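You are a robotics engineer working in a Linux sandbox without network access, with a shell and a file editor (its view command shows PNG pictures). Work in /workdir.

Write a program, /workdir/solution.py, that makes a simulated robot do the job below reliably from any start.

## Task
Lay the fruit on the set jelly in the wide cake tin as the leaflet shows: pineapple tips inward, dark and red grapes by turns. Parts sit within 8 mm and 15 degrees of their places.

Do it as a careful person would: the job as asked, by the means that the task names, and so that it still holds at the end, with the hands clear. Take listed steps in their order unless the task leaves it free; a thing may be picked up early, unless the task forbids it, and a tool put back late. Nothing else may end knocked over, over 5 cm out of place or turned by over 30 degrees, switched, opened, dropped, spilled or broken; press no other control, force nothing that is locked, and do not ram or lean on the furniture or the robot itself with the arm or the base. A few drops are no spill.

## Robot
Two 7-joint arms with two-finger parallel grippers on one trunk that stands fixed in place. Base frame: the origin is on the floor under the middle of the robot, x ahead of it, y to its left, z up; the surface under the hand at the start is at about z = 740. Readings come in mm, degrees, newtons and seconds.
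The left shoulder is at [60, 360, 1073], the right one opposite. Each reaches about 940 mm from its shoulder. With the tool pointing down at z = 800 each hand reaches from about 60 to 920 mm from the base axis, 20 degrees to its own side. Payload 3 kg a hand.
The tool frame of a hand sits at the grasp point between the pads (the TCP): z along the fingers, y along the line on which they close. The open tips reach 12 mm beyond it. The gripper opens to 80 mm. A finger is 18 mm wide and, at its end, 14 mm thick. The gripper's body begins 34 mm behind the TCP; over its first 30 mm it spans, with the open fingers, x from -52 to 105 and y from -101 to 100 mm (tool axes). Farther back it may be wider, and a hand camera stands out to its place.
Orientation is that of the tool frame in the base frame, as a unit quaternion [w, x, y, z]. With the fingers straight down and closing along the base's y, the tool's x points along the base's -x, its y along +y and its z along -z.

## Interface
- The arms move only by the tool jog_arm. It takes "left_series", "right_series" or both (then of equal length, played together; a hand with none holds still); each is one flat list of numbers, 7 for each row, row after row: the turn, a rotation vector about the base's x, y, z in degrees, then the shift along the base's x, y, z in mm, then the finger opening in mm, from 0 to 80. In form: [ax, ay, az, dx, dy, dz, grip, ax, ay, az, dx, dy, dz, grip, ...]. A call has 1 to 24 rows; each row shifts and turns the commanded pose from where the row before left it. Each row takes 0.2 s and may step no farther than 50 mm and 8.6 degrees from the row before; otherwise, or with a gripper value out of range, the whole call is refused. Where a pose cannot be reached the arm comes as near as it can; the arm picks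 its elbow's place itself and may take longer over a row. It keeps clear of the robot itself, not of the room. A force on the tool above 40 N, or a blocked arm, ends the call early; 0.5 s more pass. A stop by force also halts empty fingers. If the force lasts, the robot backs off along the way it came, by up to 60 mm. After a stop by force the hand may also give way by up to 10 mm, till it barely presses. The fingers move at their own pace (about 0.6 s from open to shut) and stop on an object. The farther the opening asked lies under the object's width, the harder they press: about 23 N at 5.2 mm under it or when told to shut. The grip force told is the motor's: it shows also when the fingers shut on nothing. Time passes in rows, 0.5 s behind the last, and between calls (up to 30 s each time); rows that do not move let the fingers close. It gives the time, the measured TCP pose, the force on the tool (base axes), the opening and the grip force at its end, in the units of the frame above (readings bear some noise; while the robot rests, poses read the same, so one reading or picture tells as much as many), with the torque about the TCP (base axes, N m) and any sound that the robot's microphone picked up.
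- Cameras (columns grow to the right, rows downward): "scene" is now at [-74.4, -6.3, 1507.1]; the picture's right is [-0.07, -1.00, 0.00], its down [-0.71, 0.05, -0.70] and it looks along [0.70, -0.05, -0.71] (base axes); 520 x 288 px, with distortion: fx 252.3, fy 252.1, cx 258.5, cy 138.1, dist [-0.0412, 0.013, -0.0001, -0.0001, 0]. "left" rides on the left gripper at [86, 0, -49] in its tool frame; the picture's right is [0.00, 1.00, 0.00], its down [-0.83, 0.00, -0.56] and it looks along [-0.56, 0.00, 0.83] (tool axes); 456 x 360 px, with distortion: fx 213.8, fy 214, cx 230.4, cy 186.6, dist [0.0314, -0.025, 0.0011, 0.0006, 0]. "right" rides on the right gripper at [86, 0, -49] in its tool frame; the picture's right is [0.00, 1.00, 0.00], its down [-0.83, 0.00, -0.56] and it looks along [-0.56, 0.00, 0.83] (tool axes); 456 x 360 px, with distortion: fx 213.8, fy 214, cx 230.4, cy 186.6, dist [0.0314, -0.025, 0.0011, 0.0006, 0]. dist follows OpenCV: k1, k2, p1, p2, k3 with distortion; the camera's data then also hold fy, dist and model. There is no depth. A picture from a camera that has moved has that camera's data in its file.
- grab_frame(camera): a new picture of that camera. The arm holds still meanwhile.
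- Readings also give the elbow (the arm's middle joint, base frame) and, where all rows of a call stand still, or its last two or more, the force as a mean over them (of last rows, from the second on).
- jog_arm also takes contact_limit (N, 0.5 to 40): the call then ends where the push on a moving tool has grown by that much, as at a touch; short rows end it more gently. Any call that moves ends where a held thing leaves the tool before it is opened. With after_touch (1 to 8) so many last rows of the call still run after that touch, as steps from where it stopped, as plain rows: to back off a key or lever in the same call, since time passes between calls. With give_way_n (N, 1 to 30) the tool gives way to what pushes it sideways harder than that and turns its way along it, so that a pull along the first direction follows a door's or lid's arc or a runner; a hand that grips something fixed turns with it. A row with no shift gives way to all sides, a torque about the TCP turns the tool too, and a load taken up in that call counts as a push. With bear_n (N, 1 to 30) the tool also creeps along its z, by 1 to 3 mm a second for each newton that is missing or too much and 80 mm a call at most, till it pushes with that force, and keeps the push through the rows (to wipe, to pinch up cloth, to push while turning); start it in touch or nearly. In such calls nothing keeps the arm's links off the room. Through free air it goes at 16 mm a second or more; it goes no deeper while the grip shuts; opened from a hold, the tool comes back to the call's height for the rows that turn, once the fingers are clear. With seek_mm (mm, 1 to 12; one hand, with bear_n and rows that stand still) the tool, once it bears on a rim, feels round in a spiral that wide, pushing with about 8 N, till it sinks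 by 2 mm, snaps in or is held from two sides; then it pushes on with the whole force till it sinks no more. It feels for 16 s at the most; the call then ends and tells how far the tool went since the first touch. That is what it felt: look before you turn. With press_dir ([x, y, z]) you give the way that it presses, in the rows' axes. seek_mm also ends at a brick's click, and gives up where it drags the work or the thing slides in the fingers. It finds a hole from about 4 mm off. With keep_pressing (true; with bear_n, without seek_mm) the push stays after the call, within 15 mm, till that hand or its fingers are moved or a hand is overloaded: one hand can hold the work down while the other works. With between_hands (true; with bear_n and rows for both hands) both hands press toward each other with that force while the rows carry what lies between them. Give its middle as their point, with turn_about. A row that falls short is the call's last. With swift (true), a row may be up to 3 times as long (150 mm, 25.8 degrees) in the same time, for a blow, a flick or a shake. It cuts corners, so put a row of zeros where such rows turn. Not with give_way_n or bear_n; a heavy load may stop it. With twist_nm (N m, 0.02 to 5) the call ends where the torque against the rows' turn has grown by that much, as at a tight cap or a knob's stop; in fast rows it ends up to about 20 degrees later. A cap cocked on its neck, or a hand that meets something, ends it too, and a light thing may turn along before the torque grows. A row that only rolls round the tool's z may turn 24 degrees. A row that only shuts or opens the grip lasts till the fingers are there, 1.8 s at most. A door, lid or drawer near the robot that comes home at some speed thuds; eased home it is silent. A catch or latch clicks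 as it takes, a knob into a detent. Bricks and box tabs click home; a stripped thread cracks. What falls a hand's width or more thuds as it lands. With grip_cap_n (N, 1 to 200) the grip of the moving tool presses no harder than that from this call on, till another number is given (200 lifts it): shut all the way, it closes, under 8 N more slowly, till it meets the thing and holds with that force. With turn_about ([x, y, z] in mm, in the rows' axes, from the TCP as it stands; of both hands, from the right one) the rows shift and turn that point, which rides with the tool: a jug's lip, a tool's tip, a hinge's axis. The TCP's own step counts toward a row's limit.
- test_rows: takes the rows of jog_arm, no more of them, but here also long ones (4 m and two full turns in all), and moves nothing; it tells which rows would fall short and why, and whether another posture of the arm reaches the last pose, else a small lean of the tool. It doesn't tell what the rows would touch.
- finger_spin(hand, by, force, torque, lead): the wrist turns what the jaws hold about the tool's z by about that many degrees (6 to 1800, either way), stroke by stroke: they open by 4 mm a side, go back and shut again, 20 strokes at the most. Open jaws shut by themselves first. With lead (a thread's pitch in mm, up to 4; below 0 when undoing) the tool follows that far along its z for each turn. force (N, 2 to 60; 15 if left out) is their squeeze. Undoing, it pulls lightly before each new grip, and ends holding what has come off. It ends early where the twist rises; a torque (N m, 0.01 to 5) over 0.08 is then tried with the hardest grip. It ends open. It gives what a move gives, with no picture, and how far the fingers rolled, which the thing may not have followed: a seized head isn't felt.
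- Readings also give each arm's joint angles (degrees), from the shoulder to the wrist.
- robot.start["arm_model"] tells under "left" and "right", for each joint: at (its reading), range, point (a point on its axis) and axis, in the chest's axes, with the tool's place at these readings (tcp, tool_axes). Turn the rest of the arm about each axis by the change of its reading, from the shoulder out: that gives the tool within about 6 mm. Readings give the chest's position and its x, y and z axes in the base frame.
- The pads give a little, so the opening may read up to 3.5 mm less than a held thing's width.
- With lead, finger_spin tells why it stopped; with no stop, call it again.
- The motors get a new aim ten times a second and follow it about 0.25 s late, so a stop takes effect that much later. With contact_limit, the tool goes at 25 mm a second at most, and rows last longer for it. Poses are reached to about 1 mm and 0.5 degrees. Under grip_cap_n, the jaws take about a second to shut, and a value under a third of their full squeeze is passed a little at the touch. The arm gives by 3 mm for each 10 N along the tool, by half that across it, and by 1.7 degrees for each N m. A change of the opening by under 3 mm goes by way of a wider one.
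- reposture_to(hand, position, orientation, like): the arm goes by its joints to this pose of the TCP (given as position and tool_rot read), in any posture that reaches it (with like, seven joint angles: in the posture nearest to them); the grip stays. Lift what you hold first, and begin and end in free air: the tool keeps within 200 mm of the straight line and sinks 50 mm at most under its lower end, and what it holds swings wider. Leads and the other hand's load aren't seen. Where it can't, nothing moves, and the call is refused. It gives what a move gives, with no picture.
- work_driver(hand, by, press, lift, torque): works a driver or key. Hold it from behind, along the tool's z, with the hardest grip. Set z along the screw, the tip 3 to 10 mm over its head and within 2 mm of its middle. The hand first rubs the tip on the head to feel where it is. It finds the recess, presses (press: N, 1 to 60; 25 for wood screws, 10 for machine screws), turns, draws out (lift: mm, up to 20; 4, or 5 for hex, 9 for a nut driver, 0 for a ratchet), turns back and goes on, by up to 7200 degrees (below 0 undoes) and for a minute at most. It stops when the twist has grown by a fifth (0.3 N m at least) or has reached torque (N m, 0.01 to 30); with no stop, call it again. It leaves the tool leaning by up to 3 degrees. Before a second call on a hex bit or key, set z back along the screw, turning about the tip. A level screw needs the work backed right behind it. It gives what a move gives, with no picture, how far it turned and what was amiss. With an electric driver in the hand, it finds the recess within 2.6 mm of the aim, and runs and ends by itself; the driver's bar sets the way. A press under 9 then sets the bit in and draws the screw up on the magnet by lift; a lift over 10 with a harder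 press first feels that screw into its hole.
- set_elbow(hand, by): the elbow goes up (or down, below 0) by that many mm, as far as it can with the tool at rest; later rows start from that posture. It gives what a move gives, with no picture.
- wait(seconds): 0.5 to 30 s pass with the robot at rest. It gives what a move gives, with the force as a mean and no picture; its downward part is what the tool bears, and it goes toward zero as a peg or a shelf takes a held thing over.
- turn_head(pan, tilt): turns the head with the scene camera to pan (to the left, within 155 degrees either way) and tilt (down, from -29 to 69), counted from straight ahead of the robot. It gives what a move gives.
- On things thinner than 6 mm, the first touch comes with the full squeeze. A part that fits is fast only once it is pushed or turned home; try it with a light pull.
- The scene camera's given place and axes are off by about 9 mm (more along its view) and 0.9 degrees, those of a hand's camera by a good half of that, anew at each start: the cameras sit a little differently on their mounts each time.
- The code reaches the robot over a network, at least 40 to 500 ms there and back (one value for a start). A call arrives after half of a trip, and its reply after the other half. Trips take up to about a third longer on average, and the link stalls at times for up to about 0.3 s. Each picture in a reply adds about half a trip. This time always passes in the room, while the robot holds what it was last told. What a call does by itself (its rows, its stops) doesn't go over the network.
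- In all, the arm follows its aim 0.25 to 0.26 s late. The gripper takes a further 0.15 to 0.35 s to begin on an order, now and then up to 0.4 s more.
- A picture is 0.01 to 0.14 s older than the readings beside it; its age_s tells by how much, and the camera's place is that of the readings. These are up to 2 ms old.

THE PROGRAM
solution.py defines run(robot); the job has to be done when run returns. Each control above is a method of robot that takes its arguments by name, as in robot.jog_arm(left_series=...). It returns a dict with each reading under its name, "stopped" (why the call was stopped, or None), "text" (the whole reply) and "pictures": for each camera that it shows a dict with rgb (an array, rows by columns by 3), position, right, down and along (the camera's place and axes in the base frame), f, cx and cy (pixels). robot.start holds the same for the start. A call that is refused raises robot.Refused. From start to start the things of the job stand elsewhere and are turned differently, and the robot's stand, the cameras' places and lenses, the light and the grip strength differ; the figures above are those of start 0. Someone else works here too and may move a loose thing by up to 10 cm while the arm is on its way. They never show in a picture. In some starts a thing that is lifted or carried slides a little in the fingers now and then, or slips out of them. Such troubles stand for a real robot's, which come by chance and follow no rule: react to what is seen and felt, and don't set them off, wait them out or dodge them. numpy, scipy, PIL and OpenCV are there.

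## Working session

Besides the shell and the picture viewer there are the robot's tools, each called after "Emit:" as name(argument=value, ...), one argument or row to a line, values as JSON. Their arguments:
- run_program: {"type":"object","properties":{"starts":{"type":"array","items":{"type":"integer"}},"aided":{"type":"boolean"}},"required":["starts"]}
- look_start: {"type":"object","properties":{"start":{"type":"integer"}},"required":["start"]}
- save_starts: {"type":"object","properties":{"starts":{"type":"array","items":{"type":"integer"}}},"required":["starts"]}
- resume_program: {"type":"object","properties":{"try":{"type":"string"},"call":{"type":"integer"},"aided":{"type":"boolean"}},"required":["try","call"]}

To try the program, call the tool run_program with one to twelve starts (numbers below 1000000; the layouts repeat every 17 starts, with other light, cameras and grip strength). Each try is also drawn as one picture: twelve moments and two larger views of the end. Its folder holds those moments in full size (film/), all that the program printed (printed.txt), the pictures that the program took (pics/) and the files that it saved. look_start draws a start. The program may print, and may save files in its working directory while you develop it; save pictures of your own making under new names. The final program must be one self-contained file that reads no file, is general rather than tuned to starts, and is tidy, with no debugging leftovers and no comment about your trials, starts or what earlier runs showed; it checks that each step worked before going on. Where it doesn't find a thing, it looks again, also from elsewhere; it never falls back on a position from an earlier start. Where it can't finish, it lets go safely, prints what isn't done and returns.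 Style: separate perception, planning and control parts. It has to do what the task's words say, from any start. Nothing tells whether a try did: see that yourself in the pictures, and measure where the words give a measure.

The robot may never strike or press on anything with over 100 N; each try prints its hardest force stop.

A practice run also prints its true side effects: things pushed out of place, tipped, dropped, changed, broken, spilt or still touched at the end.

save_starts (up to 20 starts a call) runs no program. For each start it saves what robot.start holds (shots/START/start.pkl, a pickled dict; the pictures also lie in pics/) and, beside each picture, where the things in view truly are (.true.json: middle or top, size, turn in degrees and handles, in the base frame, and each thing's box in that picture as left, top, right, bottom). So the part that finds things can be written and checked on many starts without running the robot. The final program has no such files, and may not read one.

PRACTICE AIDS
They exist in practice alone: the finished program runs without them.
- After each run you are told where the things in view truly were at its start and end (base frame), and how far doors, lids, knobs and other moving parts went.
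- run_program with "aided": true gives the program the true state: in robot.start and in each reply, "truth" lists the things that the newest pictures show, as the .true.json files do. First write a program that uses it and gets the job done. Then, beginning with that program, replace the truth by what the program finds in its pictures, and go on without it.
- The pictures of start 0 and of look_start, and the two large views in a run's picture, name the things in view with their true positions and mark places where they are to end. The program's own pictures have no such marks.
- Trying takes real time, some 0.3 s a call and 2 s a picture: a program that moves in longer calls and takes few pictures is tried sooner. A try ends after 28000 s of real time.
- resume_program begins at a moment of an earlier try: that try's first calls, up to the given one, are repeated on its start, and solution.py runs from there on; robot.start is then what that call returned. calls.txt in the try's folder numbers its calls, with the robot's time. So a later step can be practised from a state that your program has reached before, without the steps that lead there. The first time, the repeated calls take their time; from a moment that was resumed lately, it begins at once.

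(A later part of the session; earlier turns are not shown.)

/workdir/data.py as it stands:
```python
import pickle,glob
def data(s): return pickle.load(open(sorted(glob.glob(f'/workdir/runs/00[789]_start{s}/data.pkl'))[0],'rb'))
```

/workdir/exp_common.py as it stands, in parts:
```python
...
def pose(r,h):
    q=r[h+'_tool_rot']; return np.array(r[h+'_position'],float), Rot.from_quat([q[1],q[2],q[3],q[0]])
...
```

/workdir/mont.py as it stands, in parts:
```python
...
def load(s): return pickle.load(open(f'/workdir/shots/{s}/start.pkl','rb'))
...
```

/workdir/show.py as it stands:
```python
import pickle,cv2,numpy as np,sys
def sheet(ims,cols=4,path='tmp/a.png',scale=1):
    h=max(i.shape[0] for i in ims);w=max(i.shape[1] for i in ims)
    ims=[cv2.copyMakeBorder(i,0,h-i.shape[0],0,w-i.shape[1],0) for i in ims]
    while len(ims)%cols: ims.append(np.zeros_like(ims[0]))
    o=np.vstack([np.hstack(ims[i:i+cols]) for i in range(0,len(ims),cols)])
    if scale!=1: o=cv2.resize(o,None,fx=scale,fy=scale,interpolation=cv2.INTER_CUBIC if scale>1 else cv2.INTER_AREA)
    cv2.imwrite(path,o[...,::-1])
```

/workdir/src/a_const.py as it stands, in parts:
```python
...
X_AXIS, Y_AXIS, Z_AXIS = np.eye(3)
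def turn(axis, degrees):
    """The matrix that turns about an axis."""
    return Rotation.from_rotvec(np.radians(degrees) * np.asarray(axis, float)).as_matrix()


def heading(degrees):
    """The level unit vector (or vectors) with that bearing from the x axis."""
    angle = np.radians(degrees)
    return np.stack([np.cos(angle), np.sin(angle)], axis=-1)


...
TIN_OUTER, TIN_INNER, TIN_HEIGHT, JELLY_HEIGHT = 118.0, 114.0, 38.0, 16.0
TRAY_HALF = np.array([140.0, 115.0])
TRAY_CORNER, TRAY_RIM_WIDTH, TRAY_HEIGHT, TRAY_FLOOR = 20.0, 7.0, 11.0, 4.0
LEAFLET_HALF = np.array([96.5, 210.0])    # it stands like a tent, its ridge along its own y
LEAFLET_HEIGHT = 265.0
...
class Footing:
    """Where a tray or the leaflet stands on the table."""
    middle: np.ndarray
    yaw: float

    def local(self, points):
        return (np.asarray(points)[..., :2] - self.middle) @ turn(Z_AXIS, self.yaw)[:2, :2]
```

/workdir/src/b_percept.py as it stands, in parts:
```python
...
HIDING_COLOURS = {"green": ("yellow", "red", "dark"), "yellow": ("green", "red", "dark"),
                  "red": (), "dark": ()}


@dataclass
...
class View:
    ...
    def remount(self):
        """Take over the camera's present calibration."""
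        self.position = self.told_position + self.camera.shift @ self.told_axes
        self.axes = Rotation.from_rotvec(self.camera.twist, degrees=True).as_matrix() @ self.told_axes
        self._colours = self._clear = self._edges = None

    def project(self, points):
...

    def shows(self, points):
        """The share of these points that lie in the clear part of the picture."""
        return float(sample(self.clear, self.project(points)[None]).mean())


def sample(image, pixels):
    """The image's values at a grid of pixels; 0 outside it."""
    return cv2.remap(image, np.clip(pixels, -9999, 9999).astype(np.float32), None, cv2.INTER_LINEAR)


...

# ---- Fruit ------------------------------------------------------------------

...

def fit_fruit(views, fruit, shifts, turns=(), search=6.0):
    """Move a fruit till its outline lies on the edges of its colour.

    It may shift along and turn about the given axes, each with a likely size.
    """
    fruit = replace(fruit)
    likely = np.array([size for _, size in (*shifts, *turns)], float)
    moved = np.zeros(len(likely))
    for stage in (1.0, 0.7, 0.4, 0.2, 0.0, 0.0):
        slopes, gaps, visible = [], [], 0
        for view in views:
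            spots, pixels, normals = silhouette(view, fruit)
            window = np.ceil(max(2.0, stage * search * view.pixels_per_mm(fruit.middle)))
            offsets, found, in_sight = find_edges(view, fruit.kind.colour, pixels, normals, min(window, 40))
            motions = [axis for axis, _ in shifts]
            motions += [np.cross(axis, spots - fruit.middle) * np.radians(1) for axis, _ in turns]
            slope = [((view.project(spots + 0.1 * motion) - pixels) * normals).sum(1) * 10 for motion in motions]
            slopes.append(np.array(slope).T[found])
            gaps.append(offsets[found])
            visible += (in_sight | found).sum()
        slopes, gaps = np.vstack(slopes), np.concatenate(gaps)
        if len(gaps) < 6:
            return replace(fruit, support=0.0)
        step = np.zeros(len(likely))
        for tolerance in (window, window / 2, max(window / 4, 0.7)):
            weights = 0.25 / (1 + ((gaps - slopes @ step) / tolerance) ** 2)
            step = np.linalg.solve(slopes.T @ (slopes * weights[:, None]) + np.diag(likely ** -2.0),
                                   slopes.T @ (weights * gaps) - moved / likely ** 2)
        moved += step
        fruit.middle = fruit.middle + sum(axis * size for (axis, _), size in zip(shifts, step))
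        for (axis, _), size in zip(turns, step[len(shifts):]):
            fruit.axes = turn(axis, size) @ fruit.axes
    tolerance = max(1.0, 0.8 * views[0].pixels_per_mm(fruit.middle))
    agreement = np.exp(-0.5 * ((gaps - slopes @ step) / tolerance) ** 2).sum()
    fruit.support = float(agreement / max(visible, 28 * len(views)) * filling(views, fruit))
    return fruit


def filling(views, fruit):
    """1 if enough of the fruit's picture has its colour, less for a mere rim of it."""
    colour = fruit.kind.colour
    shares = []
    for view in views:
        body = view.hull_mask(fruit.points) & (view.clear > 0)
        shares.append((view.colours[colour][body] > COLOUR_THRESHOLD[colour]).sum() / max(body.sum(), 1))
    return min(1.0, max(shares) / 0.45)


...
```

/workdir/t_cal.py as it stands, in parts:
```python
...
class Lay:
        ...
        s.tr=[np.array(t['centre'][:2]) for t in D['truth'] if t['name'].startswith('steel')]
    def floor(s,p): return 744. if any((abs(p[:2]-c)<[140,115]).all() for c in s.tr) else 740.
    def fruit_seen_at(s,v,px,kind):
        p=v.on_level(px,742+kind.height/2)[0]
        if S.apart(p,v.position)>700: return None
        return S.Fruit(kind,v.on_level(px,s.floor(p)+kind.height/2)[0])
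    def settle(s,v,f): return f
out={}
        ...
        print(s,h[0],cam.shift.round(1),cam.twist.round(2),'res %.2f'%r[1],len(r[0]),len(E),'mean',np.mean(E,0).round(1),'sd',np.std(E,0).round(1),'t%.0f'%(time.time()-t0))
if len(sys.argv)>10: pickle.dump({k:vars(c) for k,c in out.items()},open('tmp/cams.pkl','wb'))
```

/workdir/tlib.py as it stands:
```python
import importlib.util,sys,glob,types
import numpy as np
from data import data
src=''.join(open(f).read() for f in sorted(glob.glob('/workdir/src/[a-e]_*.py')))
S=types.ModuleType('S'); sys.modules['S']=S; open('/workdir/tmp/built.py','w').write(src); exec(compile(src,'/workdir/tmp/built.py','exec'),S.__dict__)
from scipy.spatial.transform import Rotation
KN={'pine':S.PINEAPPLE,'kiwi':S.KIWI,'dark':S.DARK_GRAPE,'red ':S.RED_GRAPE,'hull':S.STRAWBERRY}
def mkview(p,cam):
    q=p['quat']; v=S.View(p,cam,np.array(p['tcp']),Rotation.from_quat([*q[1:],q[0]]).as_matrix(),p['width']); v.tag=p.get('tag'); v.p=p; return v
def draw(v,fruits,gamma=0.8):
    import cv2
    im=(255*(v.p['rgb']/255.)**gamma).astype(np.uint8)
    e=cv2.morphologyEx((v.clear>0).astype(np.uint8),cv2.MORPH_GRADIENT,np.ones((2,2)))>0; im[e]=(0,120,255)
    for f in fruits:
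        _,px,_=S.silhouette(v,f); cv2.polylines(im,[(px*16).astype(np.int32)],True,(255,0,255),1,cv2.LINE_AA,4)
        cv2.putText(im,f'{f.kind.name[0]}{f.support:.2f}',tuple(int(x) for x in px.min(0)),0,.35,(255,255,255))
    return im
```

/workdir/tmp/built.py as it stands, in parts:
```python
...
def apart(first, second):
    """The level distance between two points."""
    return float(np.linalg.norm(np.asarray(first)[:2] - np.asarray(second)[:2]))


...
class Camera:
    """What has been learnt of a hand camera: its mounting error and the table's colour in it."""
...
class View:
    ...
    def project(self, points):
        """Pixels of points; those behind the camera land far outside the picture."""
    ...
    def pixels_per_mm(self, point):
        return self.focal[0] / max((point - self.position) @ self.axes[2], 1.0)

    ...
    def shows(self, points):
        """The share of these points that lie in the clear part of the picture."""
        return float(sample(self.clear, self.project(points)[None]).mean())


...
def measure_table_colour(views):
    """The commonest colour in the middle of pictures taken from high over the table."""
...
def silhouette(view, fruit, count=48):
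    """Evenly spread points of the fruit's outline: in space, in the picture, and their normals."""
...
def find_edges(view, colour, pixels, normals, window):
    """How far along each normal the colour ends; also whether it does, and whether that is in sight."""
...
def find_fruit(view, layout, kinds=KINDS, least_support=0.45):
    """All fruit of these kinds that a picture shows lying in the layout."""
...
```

View /workdir/tmp/a.png

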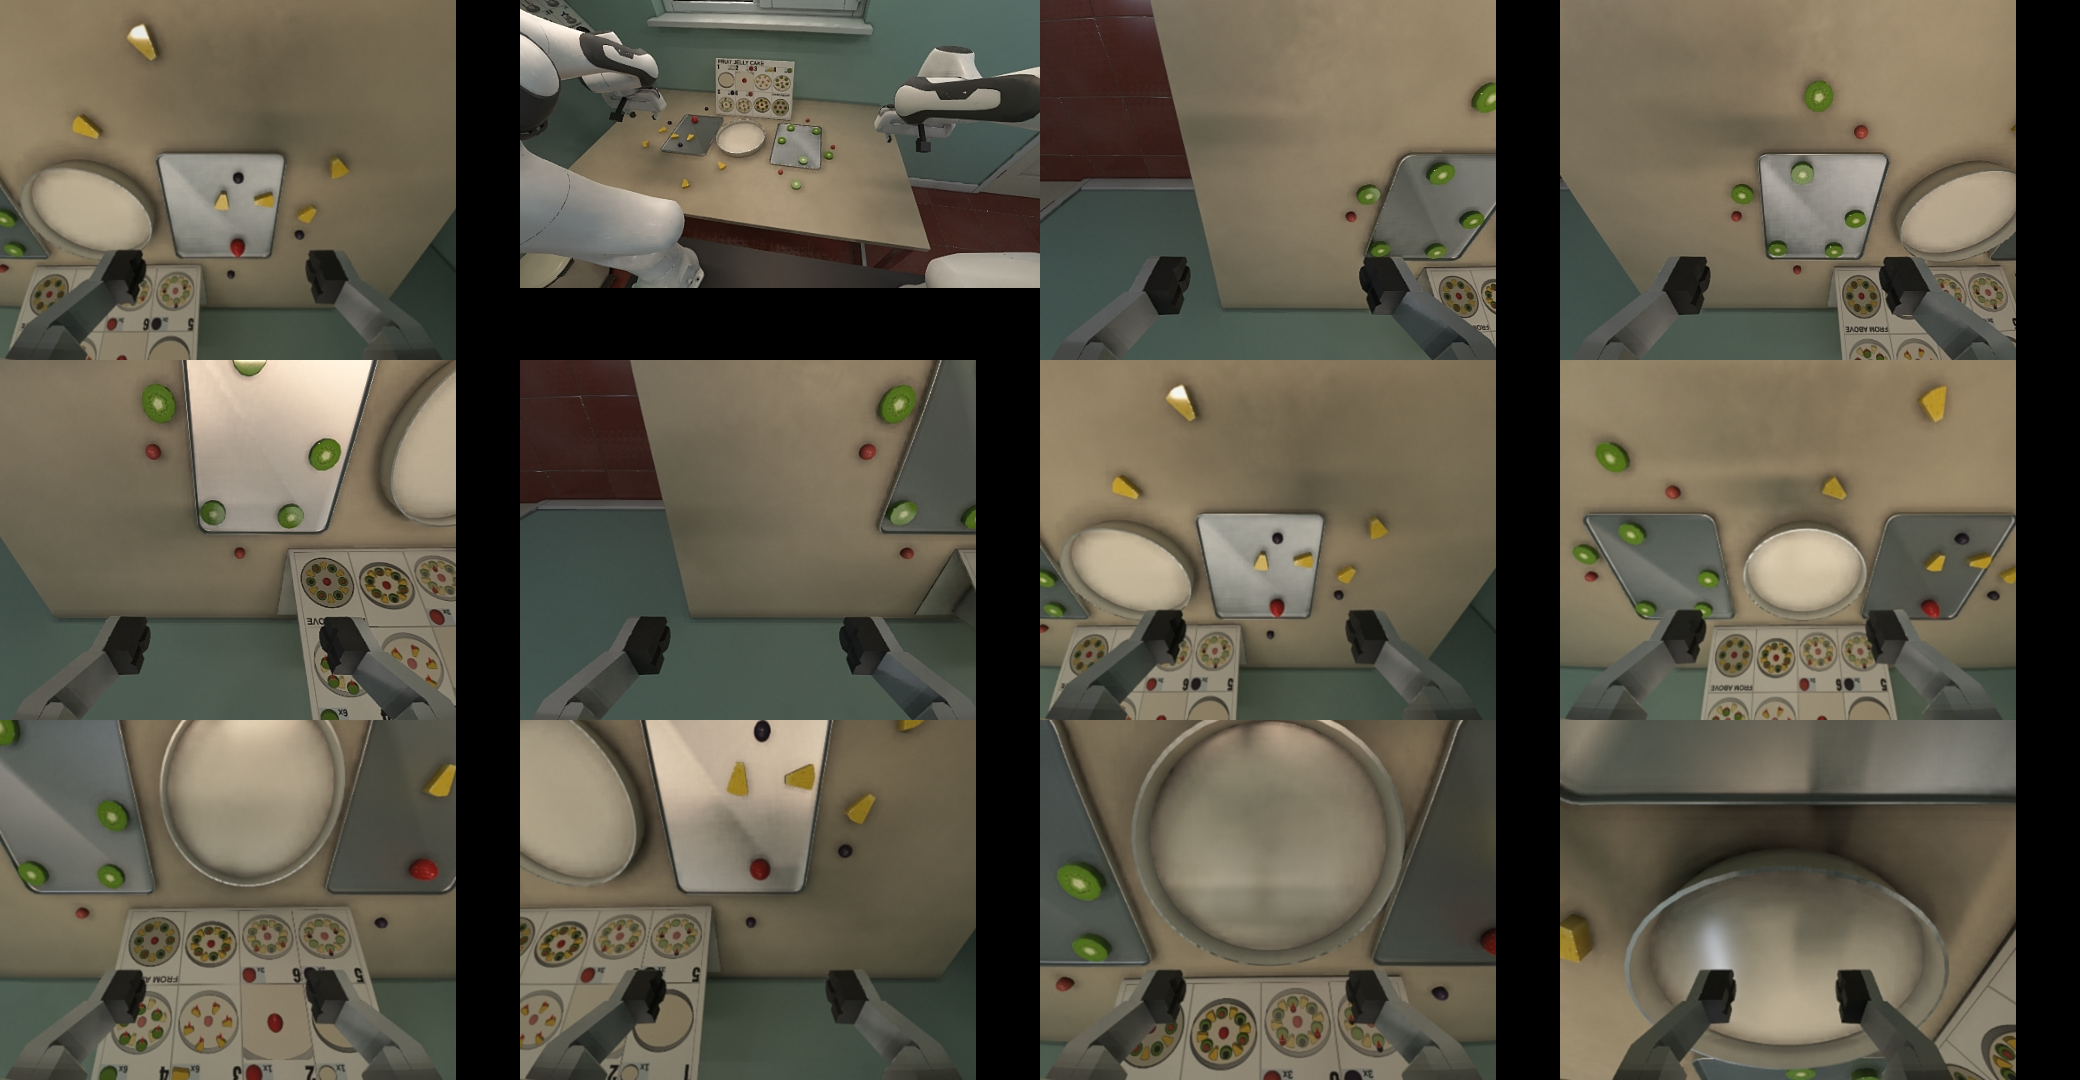

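```bash
cd /workdir && cat > t_edge.py <<'E'
from tlib import *
from show import sheet
import cv2
exec(open('t_cal.py').read().split('out={}')[0])
s=int(sys.argv[1]); h=sys.argv[2]; D=data(s); lay=Lay(D)
cam=S.Camera(); V=[mkview(p,cam) for p in D['log'] if p['cam']==h and p['tag'] in('survey','calib')]
cam.table_colour=S.measure_table_colour(V[:4])
ims=[]
for v in V[3:7]:
    for f in S.find_fruit(v,lay,least_support=0.3):
        if v.shows(f.points)<0.9: continue
        sp,px,n=S.silhouette(v,f); off,fo,ins=S.find_edges(v,f.kind.colour,px,n,3)
        c=v.project(f.middle).round().astype(int); R=24; K=5
        im=cv2.copyMakeBorder(v.p['rgb'],R,R,R,R,0)[c[1]:c[1]+2*R,c[0]:c[0]+2*R]
        im=cv2.resize(im,None,fx=K,fy=K,interpolation=cv2.INTER_CUBIC)
        T=lambda p:((p-c+R+.5)*K-.5)
        cv2.polylines(im,[T(px).round().astype(np.int32)],True,(255,0,255),1)
        for q in T(px+n*off[:,None])[fo]: cv2.circle(im,tuple(q.round().astype(int).tolist()),1,(0,255,255),-1)
        cv2.putText(im,f'{f.support:.2f} {np.median(off[fo]):.1f}px {v.pixels_per_mm(f.middle):.1f}',(2,12),0,.45,(255,255,255))
        ims.append(im)
sheet(ims[:18],6)
E
python3 t_edge.py 3 left; python3 -c "
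from data import data
for s in range(17):
    print(s,[(t['name'][:4],t['centre'][:2],t['yaw']) for t in data(s)['truth'] if t['name'][:4] in('wide','cake')])"
```

```text
0 [('wide', [636.0, 98.0], -6.0), ('wide', [576.0, 110.0], -7.0)]
1 [('wide', [635.0, 150.0], -90.0), ('cake', [921.0, 138.0], -89.0)]
2 [('wide', [652.0, 103.0], -87.0), ('cake', [919.0, 111.0], -92.0)]
3 [('wide', [650.0, 310.0], -92.0), ('cake', [927.0, 300.0], -89.0)]
4 [('wide', [640.0, 160.0], -94.0), ('cake', [922.0, 170.0], -89.0)]
5 [('wide', [664.0, 205.0], -87.0)]
6 [('wide', [604.0, 57.0], -90.0), ('cake', [915.0, 51.0], -90.0)]
7 [('wide', [641.0, 58.0], -92.0), ('cake', [910.0, 50.0], -90.0)]
8 [('wide', [659.0, 84.0], -90.0), ('cake', [919.0, 113.0], -89.0)]
9 [('wide', [625.0, 88.0], -90.0), ('cake', [910.0, 100.0], -90.0)]
10 [('wide', [647.0, 191.0], -92.0), ('cake', [910.0, 200.0], -90.0)]
11 [('wide', [650.0, 101.0], 93.0), ('cake', [925.0, 113.0], -89.0)]
12 [('wide', [655.0, 194.0], -93.0), ('cake', [916.0, 217.0], -90.0)]
13 [('wide', [698.0, 196.0], -85.0), ('cake', [977.0, 193.0], -90.0)]
14 [('wide', [600.0, 153.0], -89.0), ('cake', [923.0, 114.0], -88.0)]
15 [('wide', [660.0, 210.0], -89.0), ('cake', [922.0, 171.0], -92.0)]
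16 [('wide', [628.0, 147.0], -90.0), ('cake', [923.0, 173.0], -92.0)]
```

View /workdir/tmp/a.png

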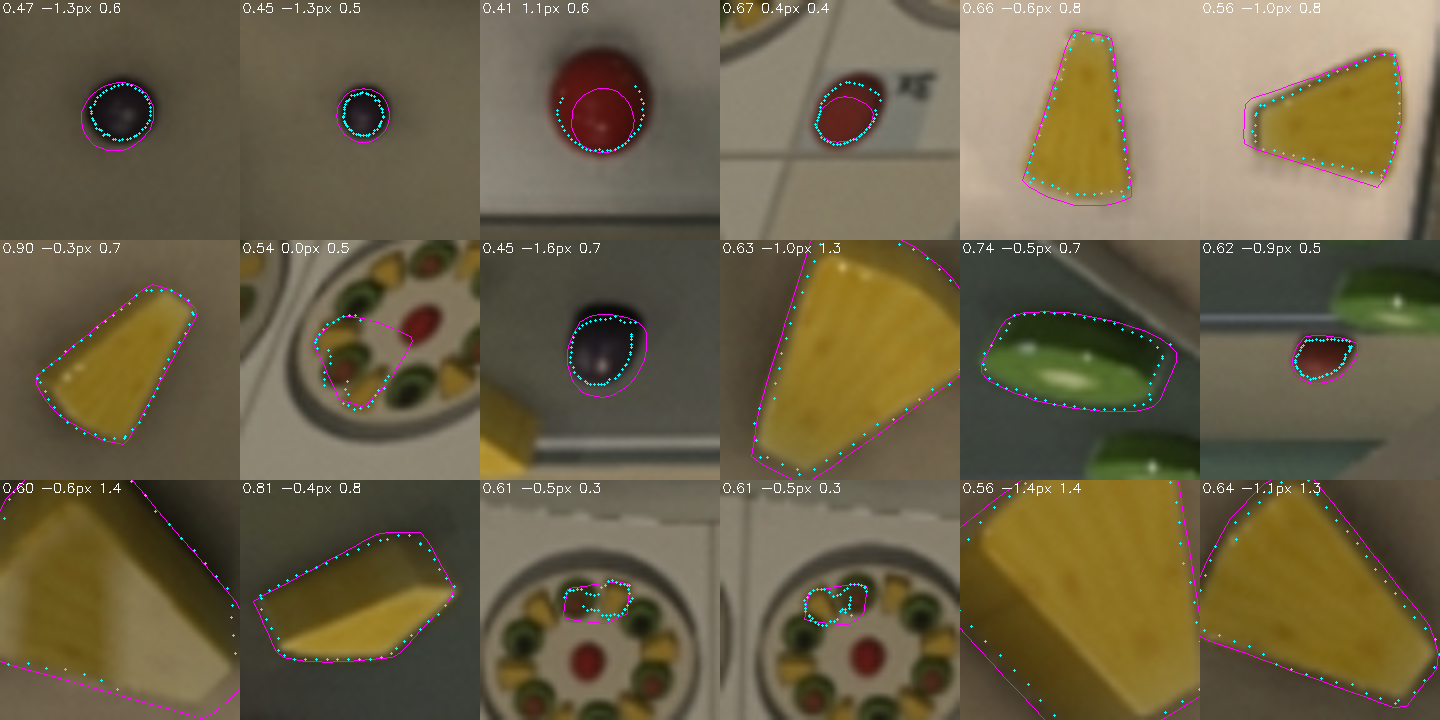

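```bash
cd /workdir && python3 - <<'E'
import re
s=open('src/b_percept.py').read()
old=s[s.index('def fit_fruit('):s.index('def filling(')]
new='''def fit_fruit(views, fruit, shifts, turns=(), search=6.0):
    """Move a fruit till its outline lies on the edges of its colour.

    It may shift along and turn about the given axes, each with a likely size.  Blur draws
    the edges of a colour inward, so their common inset is fitted along with the pose.
    """
    fruit = replace(fruit)
    likely = np.array([size for _, size in (*shifts, *turns)] + [EDGE_INSET_SPREAD])
    moved = np.zeros(len(likely))
    for stage in (1.0, 0.7, 0.4, 0.2, 0.0, 0.0):
        slopes, gaps, visible = [], [], 0
        for view in views:
            spots, pixels, normals = silhouette(view, fruit)
            pixels = pixels - normals * (EDGE_INSET + moved[-1])
            window = np.ceil(max(2.0, stage * search * view.pixels_per_mm(fruit.middle)))
            offsets, found, in_sight = find_edges(view, fruit.kind.colour, pixels, normals, min(window, 40))
            motions = [axis for axis, _ in shifts]
            motions += [np.cross(axis, spots - fruit.middle) * np.radians(1) for axis, _ in turns]
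            here = view.project(spots)
            slope = [((view.project(spots + 0.1 * motion) - here) * normals).sum(1) * 10 for motion in motions]
            slopes.append(np.array(slope + [-np.ones(len(spots))]).T[found])
            gaps.append(offsets[found])
            visible += (in_sight | found).sum()
        slopes, gaps = np.vstack(slopes), np.concatenate(gaps)
        if len(gaps) < 6:
            return replace(fruit, support=0.0)
        step = np.zeros(len(likely))
        for tolerance in (window, window / 2, max(window / 4, 0.7)):
            weights = 0.25 / (1 + ((gaps - slopes @ step) / tolerance) ** 2)
            step = np.linalg.solve(slopes.T @ (slopes * weights[:, None]) + np.diag(likely ** -2.0),
                                   slopes.T @ (weights * gaps) - moved / likely ** 2)
        moved += step
        fruit.middle = fruit.middle + sum(axis * size for (axis, _), size in zip(shifts, step))
        for (axis, _), size in zip(turns, step[len(shifts):]):
            fruit.axes = turn(axis, size) @ fruit.axes
    tolerance = max(1.0, 0.8 * views[0].pixels_per_mm(fruit.middle))
    agreement = np.exp(-0.5 * ((gaps - slopes @ step) / tolerance) ** 2).sum()
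    fruit.support = float(agreement / max(visible, 28 * len(views)) * filling(views, fruit))
    return fruit


'''
s=s.replace(old,new)
s=s.replace('''                  "red": (), "dark": ()}
''','''                  "red": (), "dark": ()}
EDGE_INSET, EDGE_INSET_SPREAD = 0.7, 0.3    # pixels
''')
s=s.replace('''        self._colours = self._clear = self._edges = None
''','''        self._colours, self._clear, self._edges = None, None, {}
''')
s=s.replace('''    def shows(self, points):''','''    def edges(self, blur):
        """For each pixel the cosine and sine of twice its edge's slant, times that edge's
        distinctness, and as a third layer whether the pixel is clear."""
        if blur not in self._edges:
            across, down = (cv2.Sobel(self.log_rgb, cv2.CV_32F, *order, scale=1 / 8) for order in ((1, 0), (0, 1)))
            power = (across * across + down * down).sum(axis=2)
            weight = self.clear / (np.sqrt(power + 1e-9) * (np.sqrt(power) + FAINT_EDGE))
            layers = np.dstack([(down * down - across * across).sum(axis=2) * weight,
                                -2 * (across * down).sum(axis=2) * weight, self.clear])
            self._edges[blur] = cv2.GaussianBlur(layers, (0, 0), blur)
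        return self._edges[blur]

    def shows(self, points):''')
s=s.replace('''EDGE_INSET, EDGE''','''FAINT_EDGE = 0.04                           # change of log brightness per pixel
EDGE_INSET, EDGE''')
s=s.replace('''# ---- Fruit ---''','''# ---- Tin, trays and leaflet ---------------------------------------------------

@dataclass
class Wireframe:
    """Points on a thing's edges, the edges' directions, and the sides they are seen from."""
    points: np.ndarray
    tangents: np.ndarray
    facing: np.ndarray

    @classmethod
    def of(cls, *loops):
        """From closed loops, each with the side it is seen from: 1 outside, -1 inside, 0 any."""
        tangents = [np.roll(loop, -1, axis=0) - loop for loop, _ in loops]
        return cls(np.vstack([loop + step / 2 for (loop, _), step in zip(loops, tangents)]),
                   np.vstack([step / np.linalg.norm(step, axis=1, keepdims=True) for step in tangents]),
                   np.vstack([side * np.cross(step, Z_AXIS) for (_, side), step in zip(loops, tangents)]))

    def thinned(self, stride):
        return Wireframe(self.points[::stride], self.tangents[::stride], self.facing[::stride])


def circle(radius, z):
    return np.c_[radius * heading(np.arange(0, 360, 4)), np.full(90, z)]


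def polygon(corners, count):
    ends = np.roll(corners, -1, axis=0)
    return np.vstack([np.linspace(start, end, count, endpoint=False) for start, end in zip(corners, ends)])


def rectangle(half, z):
    return polygon(np.array([(x * half[0], y * half[1], z) for x, y in ((1, 1), (-1, 1), (-1, -1), (1, -1))]), 30)


TIN_WIRE = Wireframe.of((circle(TIN_OUTER, TIN_HEIGHT), 0), (circle(TIN_INNER, TIN_HEIGHT), 0),
                        (circle(TIN_INNER, JELLY_HEIGHT), -1), (circle(TIN_OUTER, 0), 1))
TRAY_WIRE = Wireframe.of((rectangle(TRAY_HALF - 1, TRAY_HEIGHT - 1), 0))
LEAFLET_WIRE = Wireframe.of((polygon(np.array(
    [(-LEAFLET_HALF[0], -LEAFLET_HALF[1], 0), (-LEAFLET_HALF[0], LEAFLET_HALF[1], 0),
     (0, LEAFLET_HALF[1], LEAFLET_HEIGHT), (0, -LEAFLET_HALF[1], LEAFLET_HEIGHT)]), 40), 0))


def wire_support(views, wire, middles, yaw, table, blur):
    """For each place on the table, how well the pictures' edges follow the wireframe there."""
    axes = turn(Z_AXIS, yaw)
    points = (wire.points @ axes.T + np.c_[middles, np.full(len(middles), table)][:, None]).astype(np.float32)
    agreement, seen = np.zeros((2, *points.shape[:2]))
    for view in views:
        pixels = view.project(points)
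        right, down = np.moveaxis(view.project(points + wire.tangents @ axes.T) - pixels, -1, 0)
        cosine, sine, clear = np.moveaxis(sample(view.edges(blur), pixels), -1, 0)
        faces = ((view.position - points) * (wire.facing @ axes.T)).sum(axis=-1) >= 0
        agreement += faces * (cosine * (right ** 2 - down ** 2) + sine * 2 * right * down) / (right ** 2 + down ** 2 + 1e-9)
        seen += faces * clear
    counted = np.minimum(seen, 1)
    return (agreement / np.maximum(seen, 1)).sum(axis=1) / np.maximum(counted.sum(axis=1), 0.25 * len(wire.points))


def grid(middle, half, step):
    xs, ys = (centre + step * np.arange(-(reach // step), reach // step + 1)
              for centre, reach in zip(middle, np.broadcast_to(half, 2)))
    return np.array(list(product(xs, ys)))


def fit_wire(views, wire, footing, table, may_turn=True):
    """Improve a footing that is right to about 15 mm."""
    for step, blur in ((4.0, 2.0), (2.0, 1.0), (1.0, 0.7), (0.3, 0.7)):
        middles = grid(footing.middle, 4.01 * step, step)
        yaws = footing.yaw + step * 0.4 * (np.arange(-3, 4) if may_turn else np.zeros(1))
        support = np.array([wire_support(views, wire, middles, yaw, table, blur) for yaw in yaws])
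        best_yaw, best_middle = np.unravel_index(support.argmax(), support.shape)
        footing = Footing(middles[best_middle], float(yaws[best_yaw]), float(support.max()))
    return footing


def search_wire(views, wire, middle, half, yaws, table, count=4):
    """The best footings of a thing within a region, the best first."""
    middles = grid(middle, half, 10.0)
    coarse = np.array([wire_support(views, wire.thinned(3), middles, yaw, table, 3.0) for yaw in yaws])
    found = []
    for _ in range(count):
        best_yaw, best_middle = np.unravel_index(coarse.argmax(), coarse.shape)
        found.append(fit_wire(views, wire, Footing(middles[best_middle], yaws[best_yaw]), table, wire is not TIN_WIRE))
        coarse[:, np.linalg.norm(middles - middles[best_middle], axis=1) < 35] = -1
    return sorted(found, key=lambda footing: -footing.support)


# ---- Fruit ---''')
open('src/b_percept.py','w').write(s)
a=open('src/a_const.py').read()
a=a.replace('''    """Where a tray or the leaflet stands on the table."""
    middle: np.ndarray
    yaw: float
''','''    """Where the tin, a tray or the leaflet stands, and how well the pictures bore that out."""
    middle: np.ndarray
    yaw: float = 0.0
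    support: float = 0.0
''')
open('src/a_const.py','w').write(a)
E
cat > t_wire.py <<'E'
from tlib import *
import time
for s in map(int,sys.argv[1:]):
    D=data(s); cams={h:S.Camera() for h in('left','right')}
    V=[mkview(p,cams[p['cam']]) for p in D['log'] if p['tag']=='survey']
    t0=time.time(); line=f'{s} '
    for nm,w,mid,half,n in (('wide',S.TIN_WIRE,(620,100),(250,500),3),('stee',S.TRAY_WIRE,(650,100),(250,650),5),('cake',S.LEAFLET_WIRE,(950,100),(200,500),3)):
        T=[np.array(t['centre'][:2]) for t in D['truth'] if t['name'][:4]==nm]
        F=S.search_wire(V,w,mid,half,[0.],740.,n)
        line+=nm+': '
        for f in F:
            e=min((f.middle-t for t in T),key=np.linalg.norm) if T else f.middle
            line+=f'({e[0]:.0f},{e[1]:.0f},{f.yaw:.0f}|{f.support:.2f}) '
    print(line,'t%.0f'%(time.time()-t0),flush=True)
E
(python3 t_wire.py 1 2 3 4 5 6 7 8 > tmp/o1 & python3 t_wire.py 9 10 11 12 13 14 15 16 >tmp/o2; wait; cat tmp/o1 tmp/o2)
```

```text
1 wide: (0,1,0|0.61) (0,1,0|0.61) (0,1,0|0.61) stee: (0,-0,0|0.68) (-1,0,0|0.66) (13,-225,-0|0.43) (12,230,-1|0.41) (-46,2,1|0.35) cake: (18,-2,0|0.60) (225,446,-5|0.46) (240,-453,-2|0.44)  t4
2 wide: (-4,-4,0|0.60) (-4,-4,0|0.60) (-4,-4,0|0.60) stee: (-4,-3,-0|0.74) (-9,-2,-1|0.56) (11,-3,0|0.51) (18,-231,0|0.43) (17,225,-2|0.40) cake: (226,434,-0|0.49) (1,8,1|0.46) (227,-496,-2|0.40)  t4
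3 wide: (-1,2,0|0.60) (-3,4,0|0.59) (-3,4,0|0.59) stee: (-1,3,0|0.68) (-5,-8,-0|0.64) (27,-228,1|0.41) (29,230,-0|0.39) (-2,54,-1|0.38) cake: (5,-0,1|0.60) (229,-356,-0|0.36) (224,-491,-4|0.31)  t4
4 wide: (-4,2,0|0.59) (-4,2,0|0.59) (-4,2,0|0.59) stee: (-6,2,-0|0.69) (-1,0,0|0.67) (-7,-6,-2|0.55) (11,-226,1|0.42) (16,227,0|0.39) cake: (3,1,2|0.61) (227,-431,1|0.48) (210,-567,-0|0.42)  t4
5 wide: (-8,4,0|0.54) (-8,4,0|0.54) (-8,4,0|0.54) stee: (649,-61,0|0.65) (651,457,-0|0.58) (649,-49,-1|0.47) (660,168,-0|0.37) (660,223,1|0.37) cake: (912,202,-0|0.56) (1149,-187,1|0.43) (1131,549,5|0.38)  t4
6 wide: (-4,3,0|0.60) (-5,3,0|0.60) (-5,3,0|0.60) stee: (-3,-2,0|0.68) (-6,11,-0|0.61) (-6,16,-1|0.53) (-1,-230,-0|0.40) (-1,234,1|0.33) cake: (2,0,-0|0.56) (234,405,-4|0.50) (226,-465,-1|0.46)  t4
7 wide: (1,-8,0|0.60) (-1,-7,0|0.60) (-1,-9,0|0.60) stee: (2,-7,-0|0.69) (-0,-2,-0|0.63) (1,-16,1|0.50) (13,-234,-0|0.43) (14,220,-1|0.39) cake: (14,-4,1|0.58) (235,402,-1|0.49) (236,-467,4|0.42)  t4
8 wide: (-0,1,0|0.61) (-0,1,0|0.61) (-0,1,0|0.61) stee: (-1,4,-0|0.71) (1,-6,-0|0.66) (23,223,-0|0.40) (21,-225,0|0.37) (-1,-45,1|0.35) cake: (9,2,1|0.57) (239,454,4|0.45) (220,-456,0|0.44)  t4
9 wide: (-0,2,0|0.59) (-6,2,0|0.57) (-6,2,0|0.57) stee: (-7,-4,0|0.70) (-3,2,1|0.62) (-7,-16,3|0.43) (6,-233,0|0.42) (-0,233,0|0.41) cake: (245,429,-1|0.47) (230,-483,1|0.44) (237,-473,-7|0.42)  t4
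10 wide: (-5,-2,0|0.61) (-4,-6,0|0.61) (-4,-0,0|0.60) stee: (-6,-3,0|0.63) (-5,-9,0|0.60) (7,226,-0|0.43) (7,-230,0|0.40) (4,256,7|0.37) cake: (5,-5,-1|0.53) (238,-418,-0|0.51) (224,-595,-5|0.37)  t4
11 wide: (-11,3,0|0.49) (-10,-2,0|0.49) (-10,-2,0|0.49) stee: (-12,5,1|0.56) (-11,-6,1|0.49) (-5,-2,-0|0.49) (16,-257,1|0.38) (16,237,0|0.36) cake: (2,1,5|0.48) (195,433,-1|0.46) (205,-457,-1|0.41)  t4
12 wide: (-7,5,0|0.56) (-7,5,0|0.56) (-6,5,0|0.56) stee: (-2,-2,0|0.59) (-14,-2,-0|0.58) (-9,6,-0|0.54) (5,228,-4|0.38) (9,264,1|0.35) cake: (0,-5,-2|0.57) (226,-409,0|0.49) (214,-578,-6|0.39)  t4
13 wide: (-4,-3,0|0.57) (-4,-3,0|0.57) (-4,-3,0|0.57) stee: (-8,-2,-0|0.65) (-13,-5,1|0.60) (14,223,-2|0.39) (13,264,9|0.37) (12,-233,2|0.36) cake: (0,-2,1|0.63) (14,-3,-2|0.56) (202,-420,2|0.50)  t4
14 wide: (0,4,0|0.53) (0,4,0|0.53) (-1,5,0|0.53) stee: (-7,-8,0|0.62) (-4,8,-1|0.56) (-6,6,1|0.53) (-0,-6,-2|0.50) (1,-5,-2|0.47) cake: (6,1,-1|0.54) (211,447,1|0.48) (225,-502,2|0.39)  t4
15 wide: (-1,-6,0|0.61) (-1,-6,0|0.61) (-1,-6,0|0.61) stee: (-6,-6,0|0.68) (-5,-7,-0|0.62) (-11,-6,-0|0.61) (20,-233,0|0.39) (19,222,-2|0.36) cake: (9,2,-1|0.49) (222,-426,-0|0.46) (223,-571,2|0.38)  t4
16 wide: (-5,-2,0|0.55) (-5,-2,0|0.55) (4,4,0|0.53) stee: (-5,-3,0|0.66) (9,5,-1|0.65) (17,226,-1|0.40) (19,-226,-0|0.37) (17,259,-7|0.35) cake: (8,-1,-1|0.52) (234,-429,1|0.44) (236,-588,-1|0.44)  t4
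```

```bash
cd /workdir && cat > t_leaf.py <<'E'
from tlib import *
from show import sheet
import cv2
ims=[]
for s in (3,8,13):
    D=data(s); cams={h:S.Camera() for h in('left','right')}
    V=[mkview(p,cams[p['cam']]) for p in D['log'] if p['tag']=='survey']
    t=[t for t in D['truth'] if t['name'][:4]=='cake'][0]
    L=np.hypot(96.5,265)
    u,w=np.meshgrid(np.arange(230,-230,-.5),np.arange(300,-20,-.5))
    P=np.stack([-96.5+96.5*w/L,u,265*w/L],-1)@S.turn(S.Z_AXIS,t['yaw']+90).T+[*t['centre'][:2],740]
    v=max(V,key=lambda v:v.shows(P[::20,::20].reshape(-1,3))*v.pixels_per_mm(P[300,400]))
    ims.append(S.sample(v.p['rgb'],v.project(P)))
sheet(ims[:2],2)
E
python3 t_leaf.py
```

```text
(no output)
```

View /workdir/tmp/a.png

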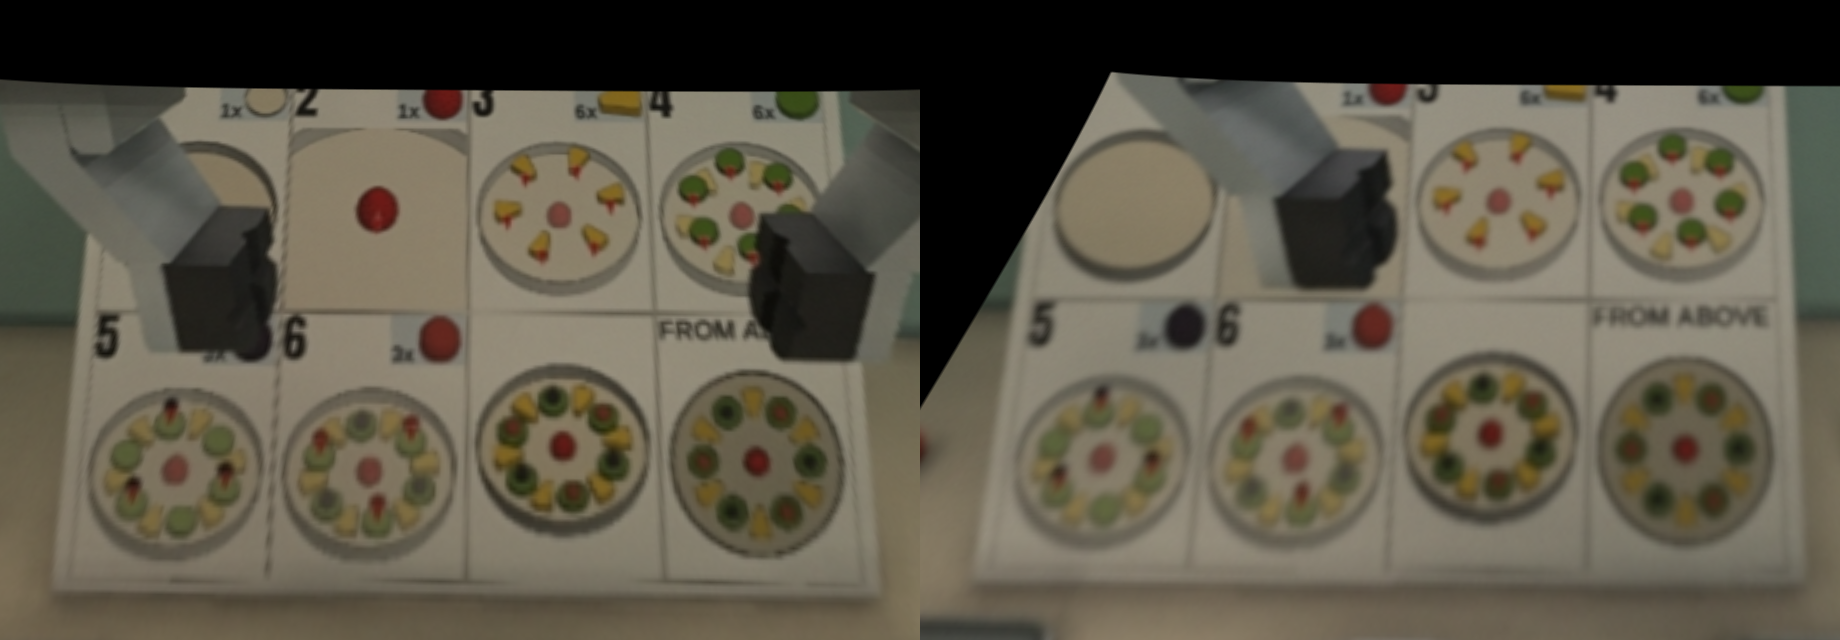

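```bash
cd /workdir && python3 - <<'E'
s=open('t_cal.py').read()
s=s.replace("        if S.apart(p,v.position)>700: return None\n","        if S.apart(p,v.position)>700: return None\n        if s.lf is not None and p[0]>s.lf[0]-96 and abs(p[1]-s.lf[1])<230+max(0,p[0]-s.lf[0]+96): return None\n")
s=s.replace("    def floor(","        s.lf=([np.array(t['centre'][:2]) for t in D['truth'] if t['name'].startswith('cake')]+[np.array([915,190.])])[0]\n    def floor(")
s=s.replace("if len(sys.argv)>10: pickle.dump({k:vars(c) for k,c in out.items()},open('tmp/cams.pkl','wb'))","for k,c in out.items(): pickle.dump(vars(c),open(f'tmp/cam_{k[0]}_{k[1]}.pkl','wb'))")
open('t_cal.py','w').write(s)
E
export OMP_NUM_THREADS=1 OPENBLAS_NUM_THREADS=1; (python3 t_cal.py 1 2 3 4 5 6 7 8 > tmp/o1 & python3 t_cal.py 9 10 11 12 13 14 15 16 >tmp/o2; wait; cat tmp/o1 tmp/o2)
```

```text
1 l [0.5 2.3 0.2] [-0.16  0.01  0.01] res 0.30 9 9 mean [ 0.4 -0.1  0.7] sd [0.7 0.4 1.2] t4
1 r [ 1.2 -0.2  3.4] [-0.1   0.06  0.49] res 0.20 9 8 mean [ 0.6 -0.2  0.2] sd [0.5 0.3 0.4] t1
2 l [ 1.5 -0.7  9.8] [0.07 0.05 0.15] res 0.41 7 7 mean [ 0.4 -0.9 -0.4] sd [0.1 0.3 1. ] t5
2 r [ -2.7   6.9 -12.4] [-0.44  0.29  0.17] res 0.22 9 9 mean [ 0.2 -1.4  0.4] sd [0.2 0.2 0.2] t2
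3 l [ 2.5  1.9 -5.2] [-0.27 -0.02  0.15] res 0.30 9 9 mean [-0.5  0.3 -0.6] sd [0.3 0.3 0.9] t3
3 r [-1.9  1.5 -0.1] [-0.19 -0.15  0.23] res 0.17 7 7 mean [-0.5  1.  -0.1] sd [0.3 0.2 0.5] t1
4 l [0.2 5.1 6.2] [-0.25  0.32 -0.05] res 0.30 9 9 mean [-0.2  0.6 -0.1] sd [0.4 0.4 0.7] t4
4 r [ 2.6 -5.5 -2.1] [0.69 0.08 0.06] res 0.19 9 9 mean [ 0.2  1.1 -0.1] sd [0.3 0.3 0.3] t2
5 l [  0.3  -1.4 -11.5] [ 0.32 -0.11  0.07] res 0.32 10 10 mean [-0.7 -0.7  0.2] sd [0.4 0.4 0.9] t4
5 r [-2.9  5.2  9.7] [ 0.07 -0.04 -0.32] res 0.21 8 8 mean [-1.  -0.7 -0.1] sd [0.4 0.2 0.5] t2
6 l [2.  0.  4.9] [ 0.17  0.03 -0.14] res 0.29 7 7 mean [-0.6  0.3 -0.5] sd [0.4 0.5 0.6] t4
6 r [-4.   4.8 -2.9] [-0.02  0.33  0.41] res 0.23 8 8 mean [-0.4  0.6  0.7] sd [0.1 0.4 0.4] t2
7 l [ 7.5 -3.2  2.1] [-0.11  0.23 -0.01] res 0.40 9 9 mean [-0.6  0.2  0.7] sd [0.3 0.7 0.7] t5
7 r [ 3.1 -1.2 -6. ] [-0.03 -0.46 -0.  ] res 0.22 10 10 mean [-0.9  1.1  0.3] sd [0.2 0.2 0.4] t1
8 l [-0.8 -5.1 10.9] [0.36 0.59 0.2 ] res 0.33 9 9 mean [-0.7 -0.6 -0.4] sd [0.4 0.6 0.9] t4
8 r [-3.5 -3.1  0.5] [-0.16 -0.69  0.28] res 0.20 7 7 mean [-0.9 -0.6  0.1] sd [0.3 0.2 0.4] t1
9 l [4.7 5.6 4.2] [-0.18 -0.06  0.14] res 0.40 10 10 mean [0.2 0.3 1.1] sd [0.4 0.4 0.7] t5
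9 r [-2.8 -3.4 -0.8] [ 0.15  0.22 -0.37] res 0.22 8 8 mean [1.  0.4 0.4] sd [0.3 0.2 0.4] t1
10 l [ 2.2 -0.3 -3.2] [ 0.6  -0.4  -0.04] res 0.39 8 8 mean [ 0.2 -0.6 -1.2] sd [0.5 0.4 0.7] t4
10 r [ 2.   0.4 -3.3] [0.13 0.32 0.13] res 0.18 9 9 mean [ 0.9 -1.1 -0.7] sd [0.2 0.4 0.4] t1
11 l [1.4 2.9 0.7] [0.74 0.29 0.31] res 0.25 10 10 mean [-0.3 -0.8 -1.1] sd [0.4 0.5 0.8] t4
11 r [ -0.7   1.1 -14.9] [-0.32 -0.86 -0.02] res 0.16 9 9 mean [-0.4 -1.1  0.1] sd [0.2 0.3 0.4] t2
12 l [-2.3  2.3 -6.1] [-0.21 -0.14  0.51] res 0.26 10 10 mean [-0.5  0.3 -0.1] sd [0.6 0.5 1. ] t4
12 r [-2.1  7.1 -3.7] [ 0.09 -0.28  0.22] res 0.21 8 8 mean [-0.9  0.1  0.8] sd [0.2 0.2 0.3] t2
13 l [-0.4  6.3 -3.7] [ 0.03 -0.24 -0.39] res 0.29 10 10 mean [-0.4  0.1  0.6] sd [0.7 0.4 1.1] t4
13 r [ 2.  -0.2 -2. ] [ 0.2   0.03 -0.01] res 0.23 8 8 mean [1.  0.1 0. ] sd [0.3 0.2 0.5] t2
14 l [-3.4 -5.  -4.8] [0.34 0.17 0.06] res 0.34 10 10 mean [ 0.4 -0.3 -1. ] sd [0.6 0.6 1. ] t4
14 r [0.8 3.6 0.7] [ 0.26 -0.26 -0.47] res 0.22 8 8 mean [1.2 0.3 0.1] sd [0.1 0.2 0.3] t2
15 l [ 1.5 -0.6  4.8] [-0.26 -0.2   0.12] res 0.29 10 10 mean [-0.8 -0.4 -0.2] sd [0.3 0.6 0.9] t4
15 r [-2.4  0.6 -7.8] [ 0.15 -0.14 -0.06] res 0.21 8 8 mean [-0.9 -0.5 -0.2] sd [0.4 0.3 0.6] t1
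16 l [-5.7 -5.   3.6] [-0.64  0.11 -0.35] res 0.29 10 10 mean [0.6 1.  0.7] sd [0.6 0.7 1. ] t5
16 r [3.  4.7 5.7] [-0.16  0.02 -0.26] res 0.18 8 8 mean [0.9 1.  0.3] sd [0.2 0.2 0.5] t1
```

```bash
cd /workdir && cat >> tlib.py <<'E'
import pickle
def cams(s):
    out={}
    for h in('left','right'):
        c=S.Camera(); vars(c).update(pickle.load(open(f'/workdir/tmp/cam_{s}_{h}.pkl','rb'))); out[h]=c
    return out
def views(s,*tags):
    C=cams(s); return [mkview(p,C[p['cam']]) for p in data(s)['log'] if p['tag'] in tags]
E
cat > t_leaf.py <<'E'
from tlib import *
from show import sheet
import cv2
for s in (3,8,13,6):
    D=data(s); V=views(s,'survey','calib','tin')
    t=[t for t in D['truth'] if t['name'][:4]=='cake'][0]
    best=[]
    for fx in np.arange(-104,-88,1.):
      for tx in np.arange(-10,100,4.):
       for hw in (206,208,210):
        w=S.Wireframe.of((S.polygon(np.array([(fx,-hw,0),(fx,hw,0),(tx,hw,265),(tx,-hw,265)]),40),0))
        best.append((S.wire_support(V,w,[t['centre'][:2]],t['yaw']+90,740,1.0)[0].round(3),fx,tx,hw))
    print(s,sorted(best)[::-1][:4])
ims=[]
for s in (3,6,8,13):
    ims+= [cv2.resize(p['rgb'][20:150,170:350],None,fx=3,fy=3,interpolation=cv2.INTER_CUBIC) for p in data(s)['log'] if p['tag']=='scene']
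for s in (6,8):
  t=[t for t in data(s)['truth'] if t['name'][:4]=='cake'][0]
  V=views(s,'survey','calib')
  V.sort(key=lambda v:-v.shows(np.array([[t['centre'][0]+dx,t['centre'][1]+210*np.sign(v.position[1]-t['centre'][1]),z] for dx in(-90,0,90) for z in (740,800,850)]))*(abs(v.position[1]-t['centre'][1])>260))
  ims+=[v.p['rgb'] for v in V[:2]]
sheet(ims,4)
E
python3 t_leaf.py
```

```text
3 [(np.float64(0.706), np.float64(-93.0), np.float64(46.0), 210), (np.float64(0.706), np.float64(-94.0), np.float64(50.0), 210), (np.float64(0.706), np.float64(-94.0), np.float64(46.0), 210), (np.float64(0.705), np.float64(-95.0), np.float64(50.0), 210)]
8 [(np.float64(0.706), np.float64(-94.0), np.float64(46.0), 210), (np.float64(0.706), np.float64(-95.0), np.float64(50.0), 210), (np.float64(0.706), np.float64(-95.0), np.float64(46.0), 210), (np.float64(0.705), np.float64(-96.0), np.float64(50.0), 210)]
13 [(np.float64(0.721), np.float64(-92.0), np.float64(50.0), 210), (np.float64(0.721), np.float64(-93.0), np.float64(50.0), 210), (np.float64(0.72), np.float64(-92.0), np.float64(46.0), 210), (np.float64(0.718), np.float64(-93.0), np.float64(46.0), 210)]
6 [(np.float64(0.714), np.float64(-94.0), np.float64(50.0), 210), (np.float64(0.714), np.float64(-95.0), np.float64(50.0), 210), (np.float64(0.711), np.float64(-93.0), np.float64(50.0), 210), (np.float64(0.711), np.float64(-94.0), np.float64(46.0), 210)]
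```

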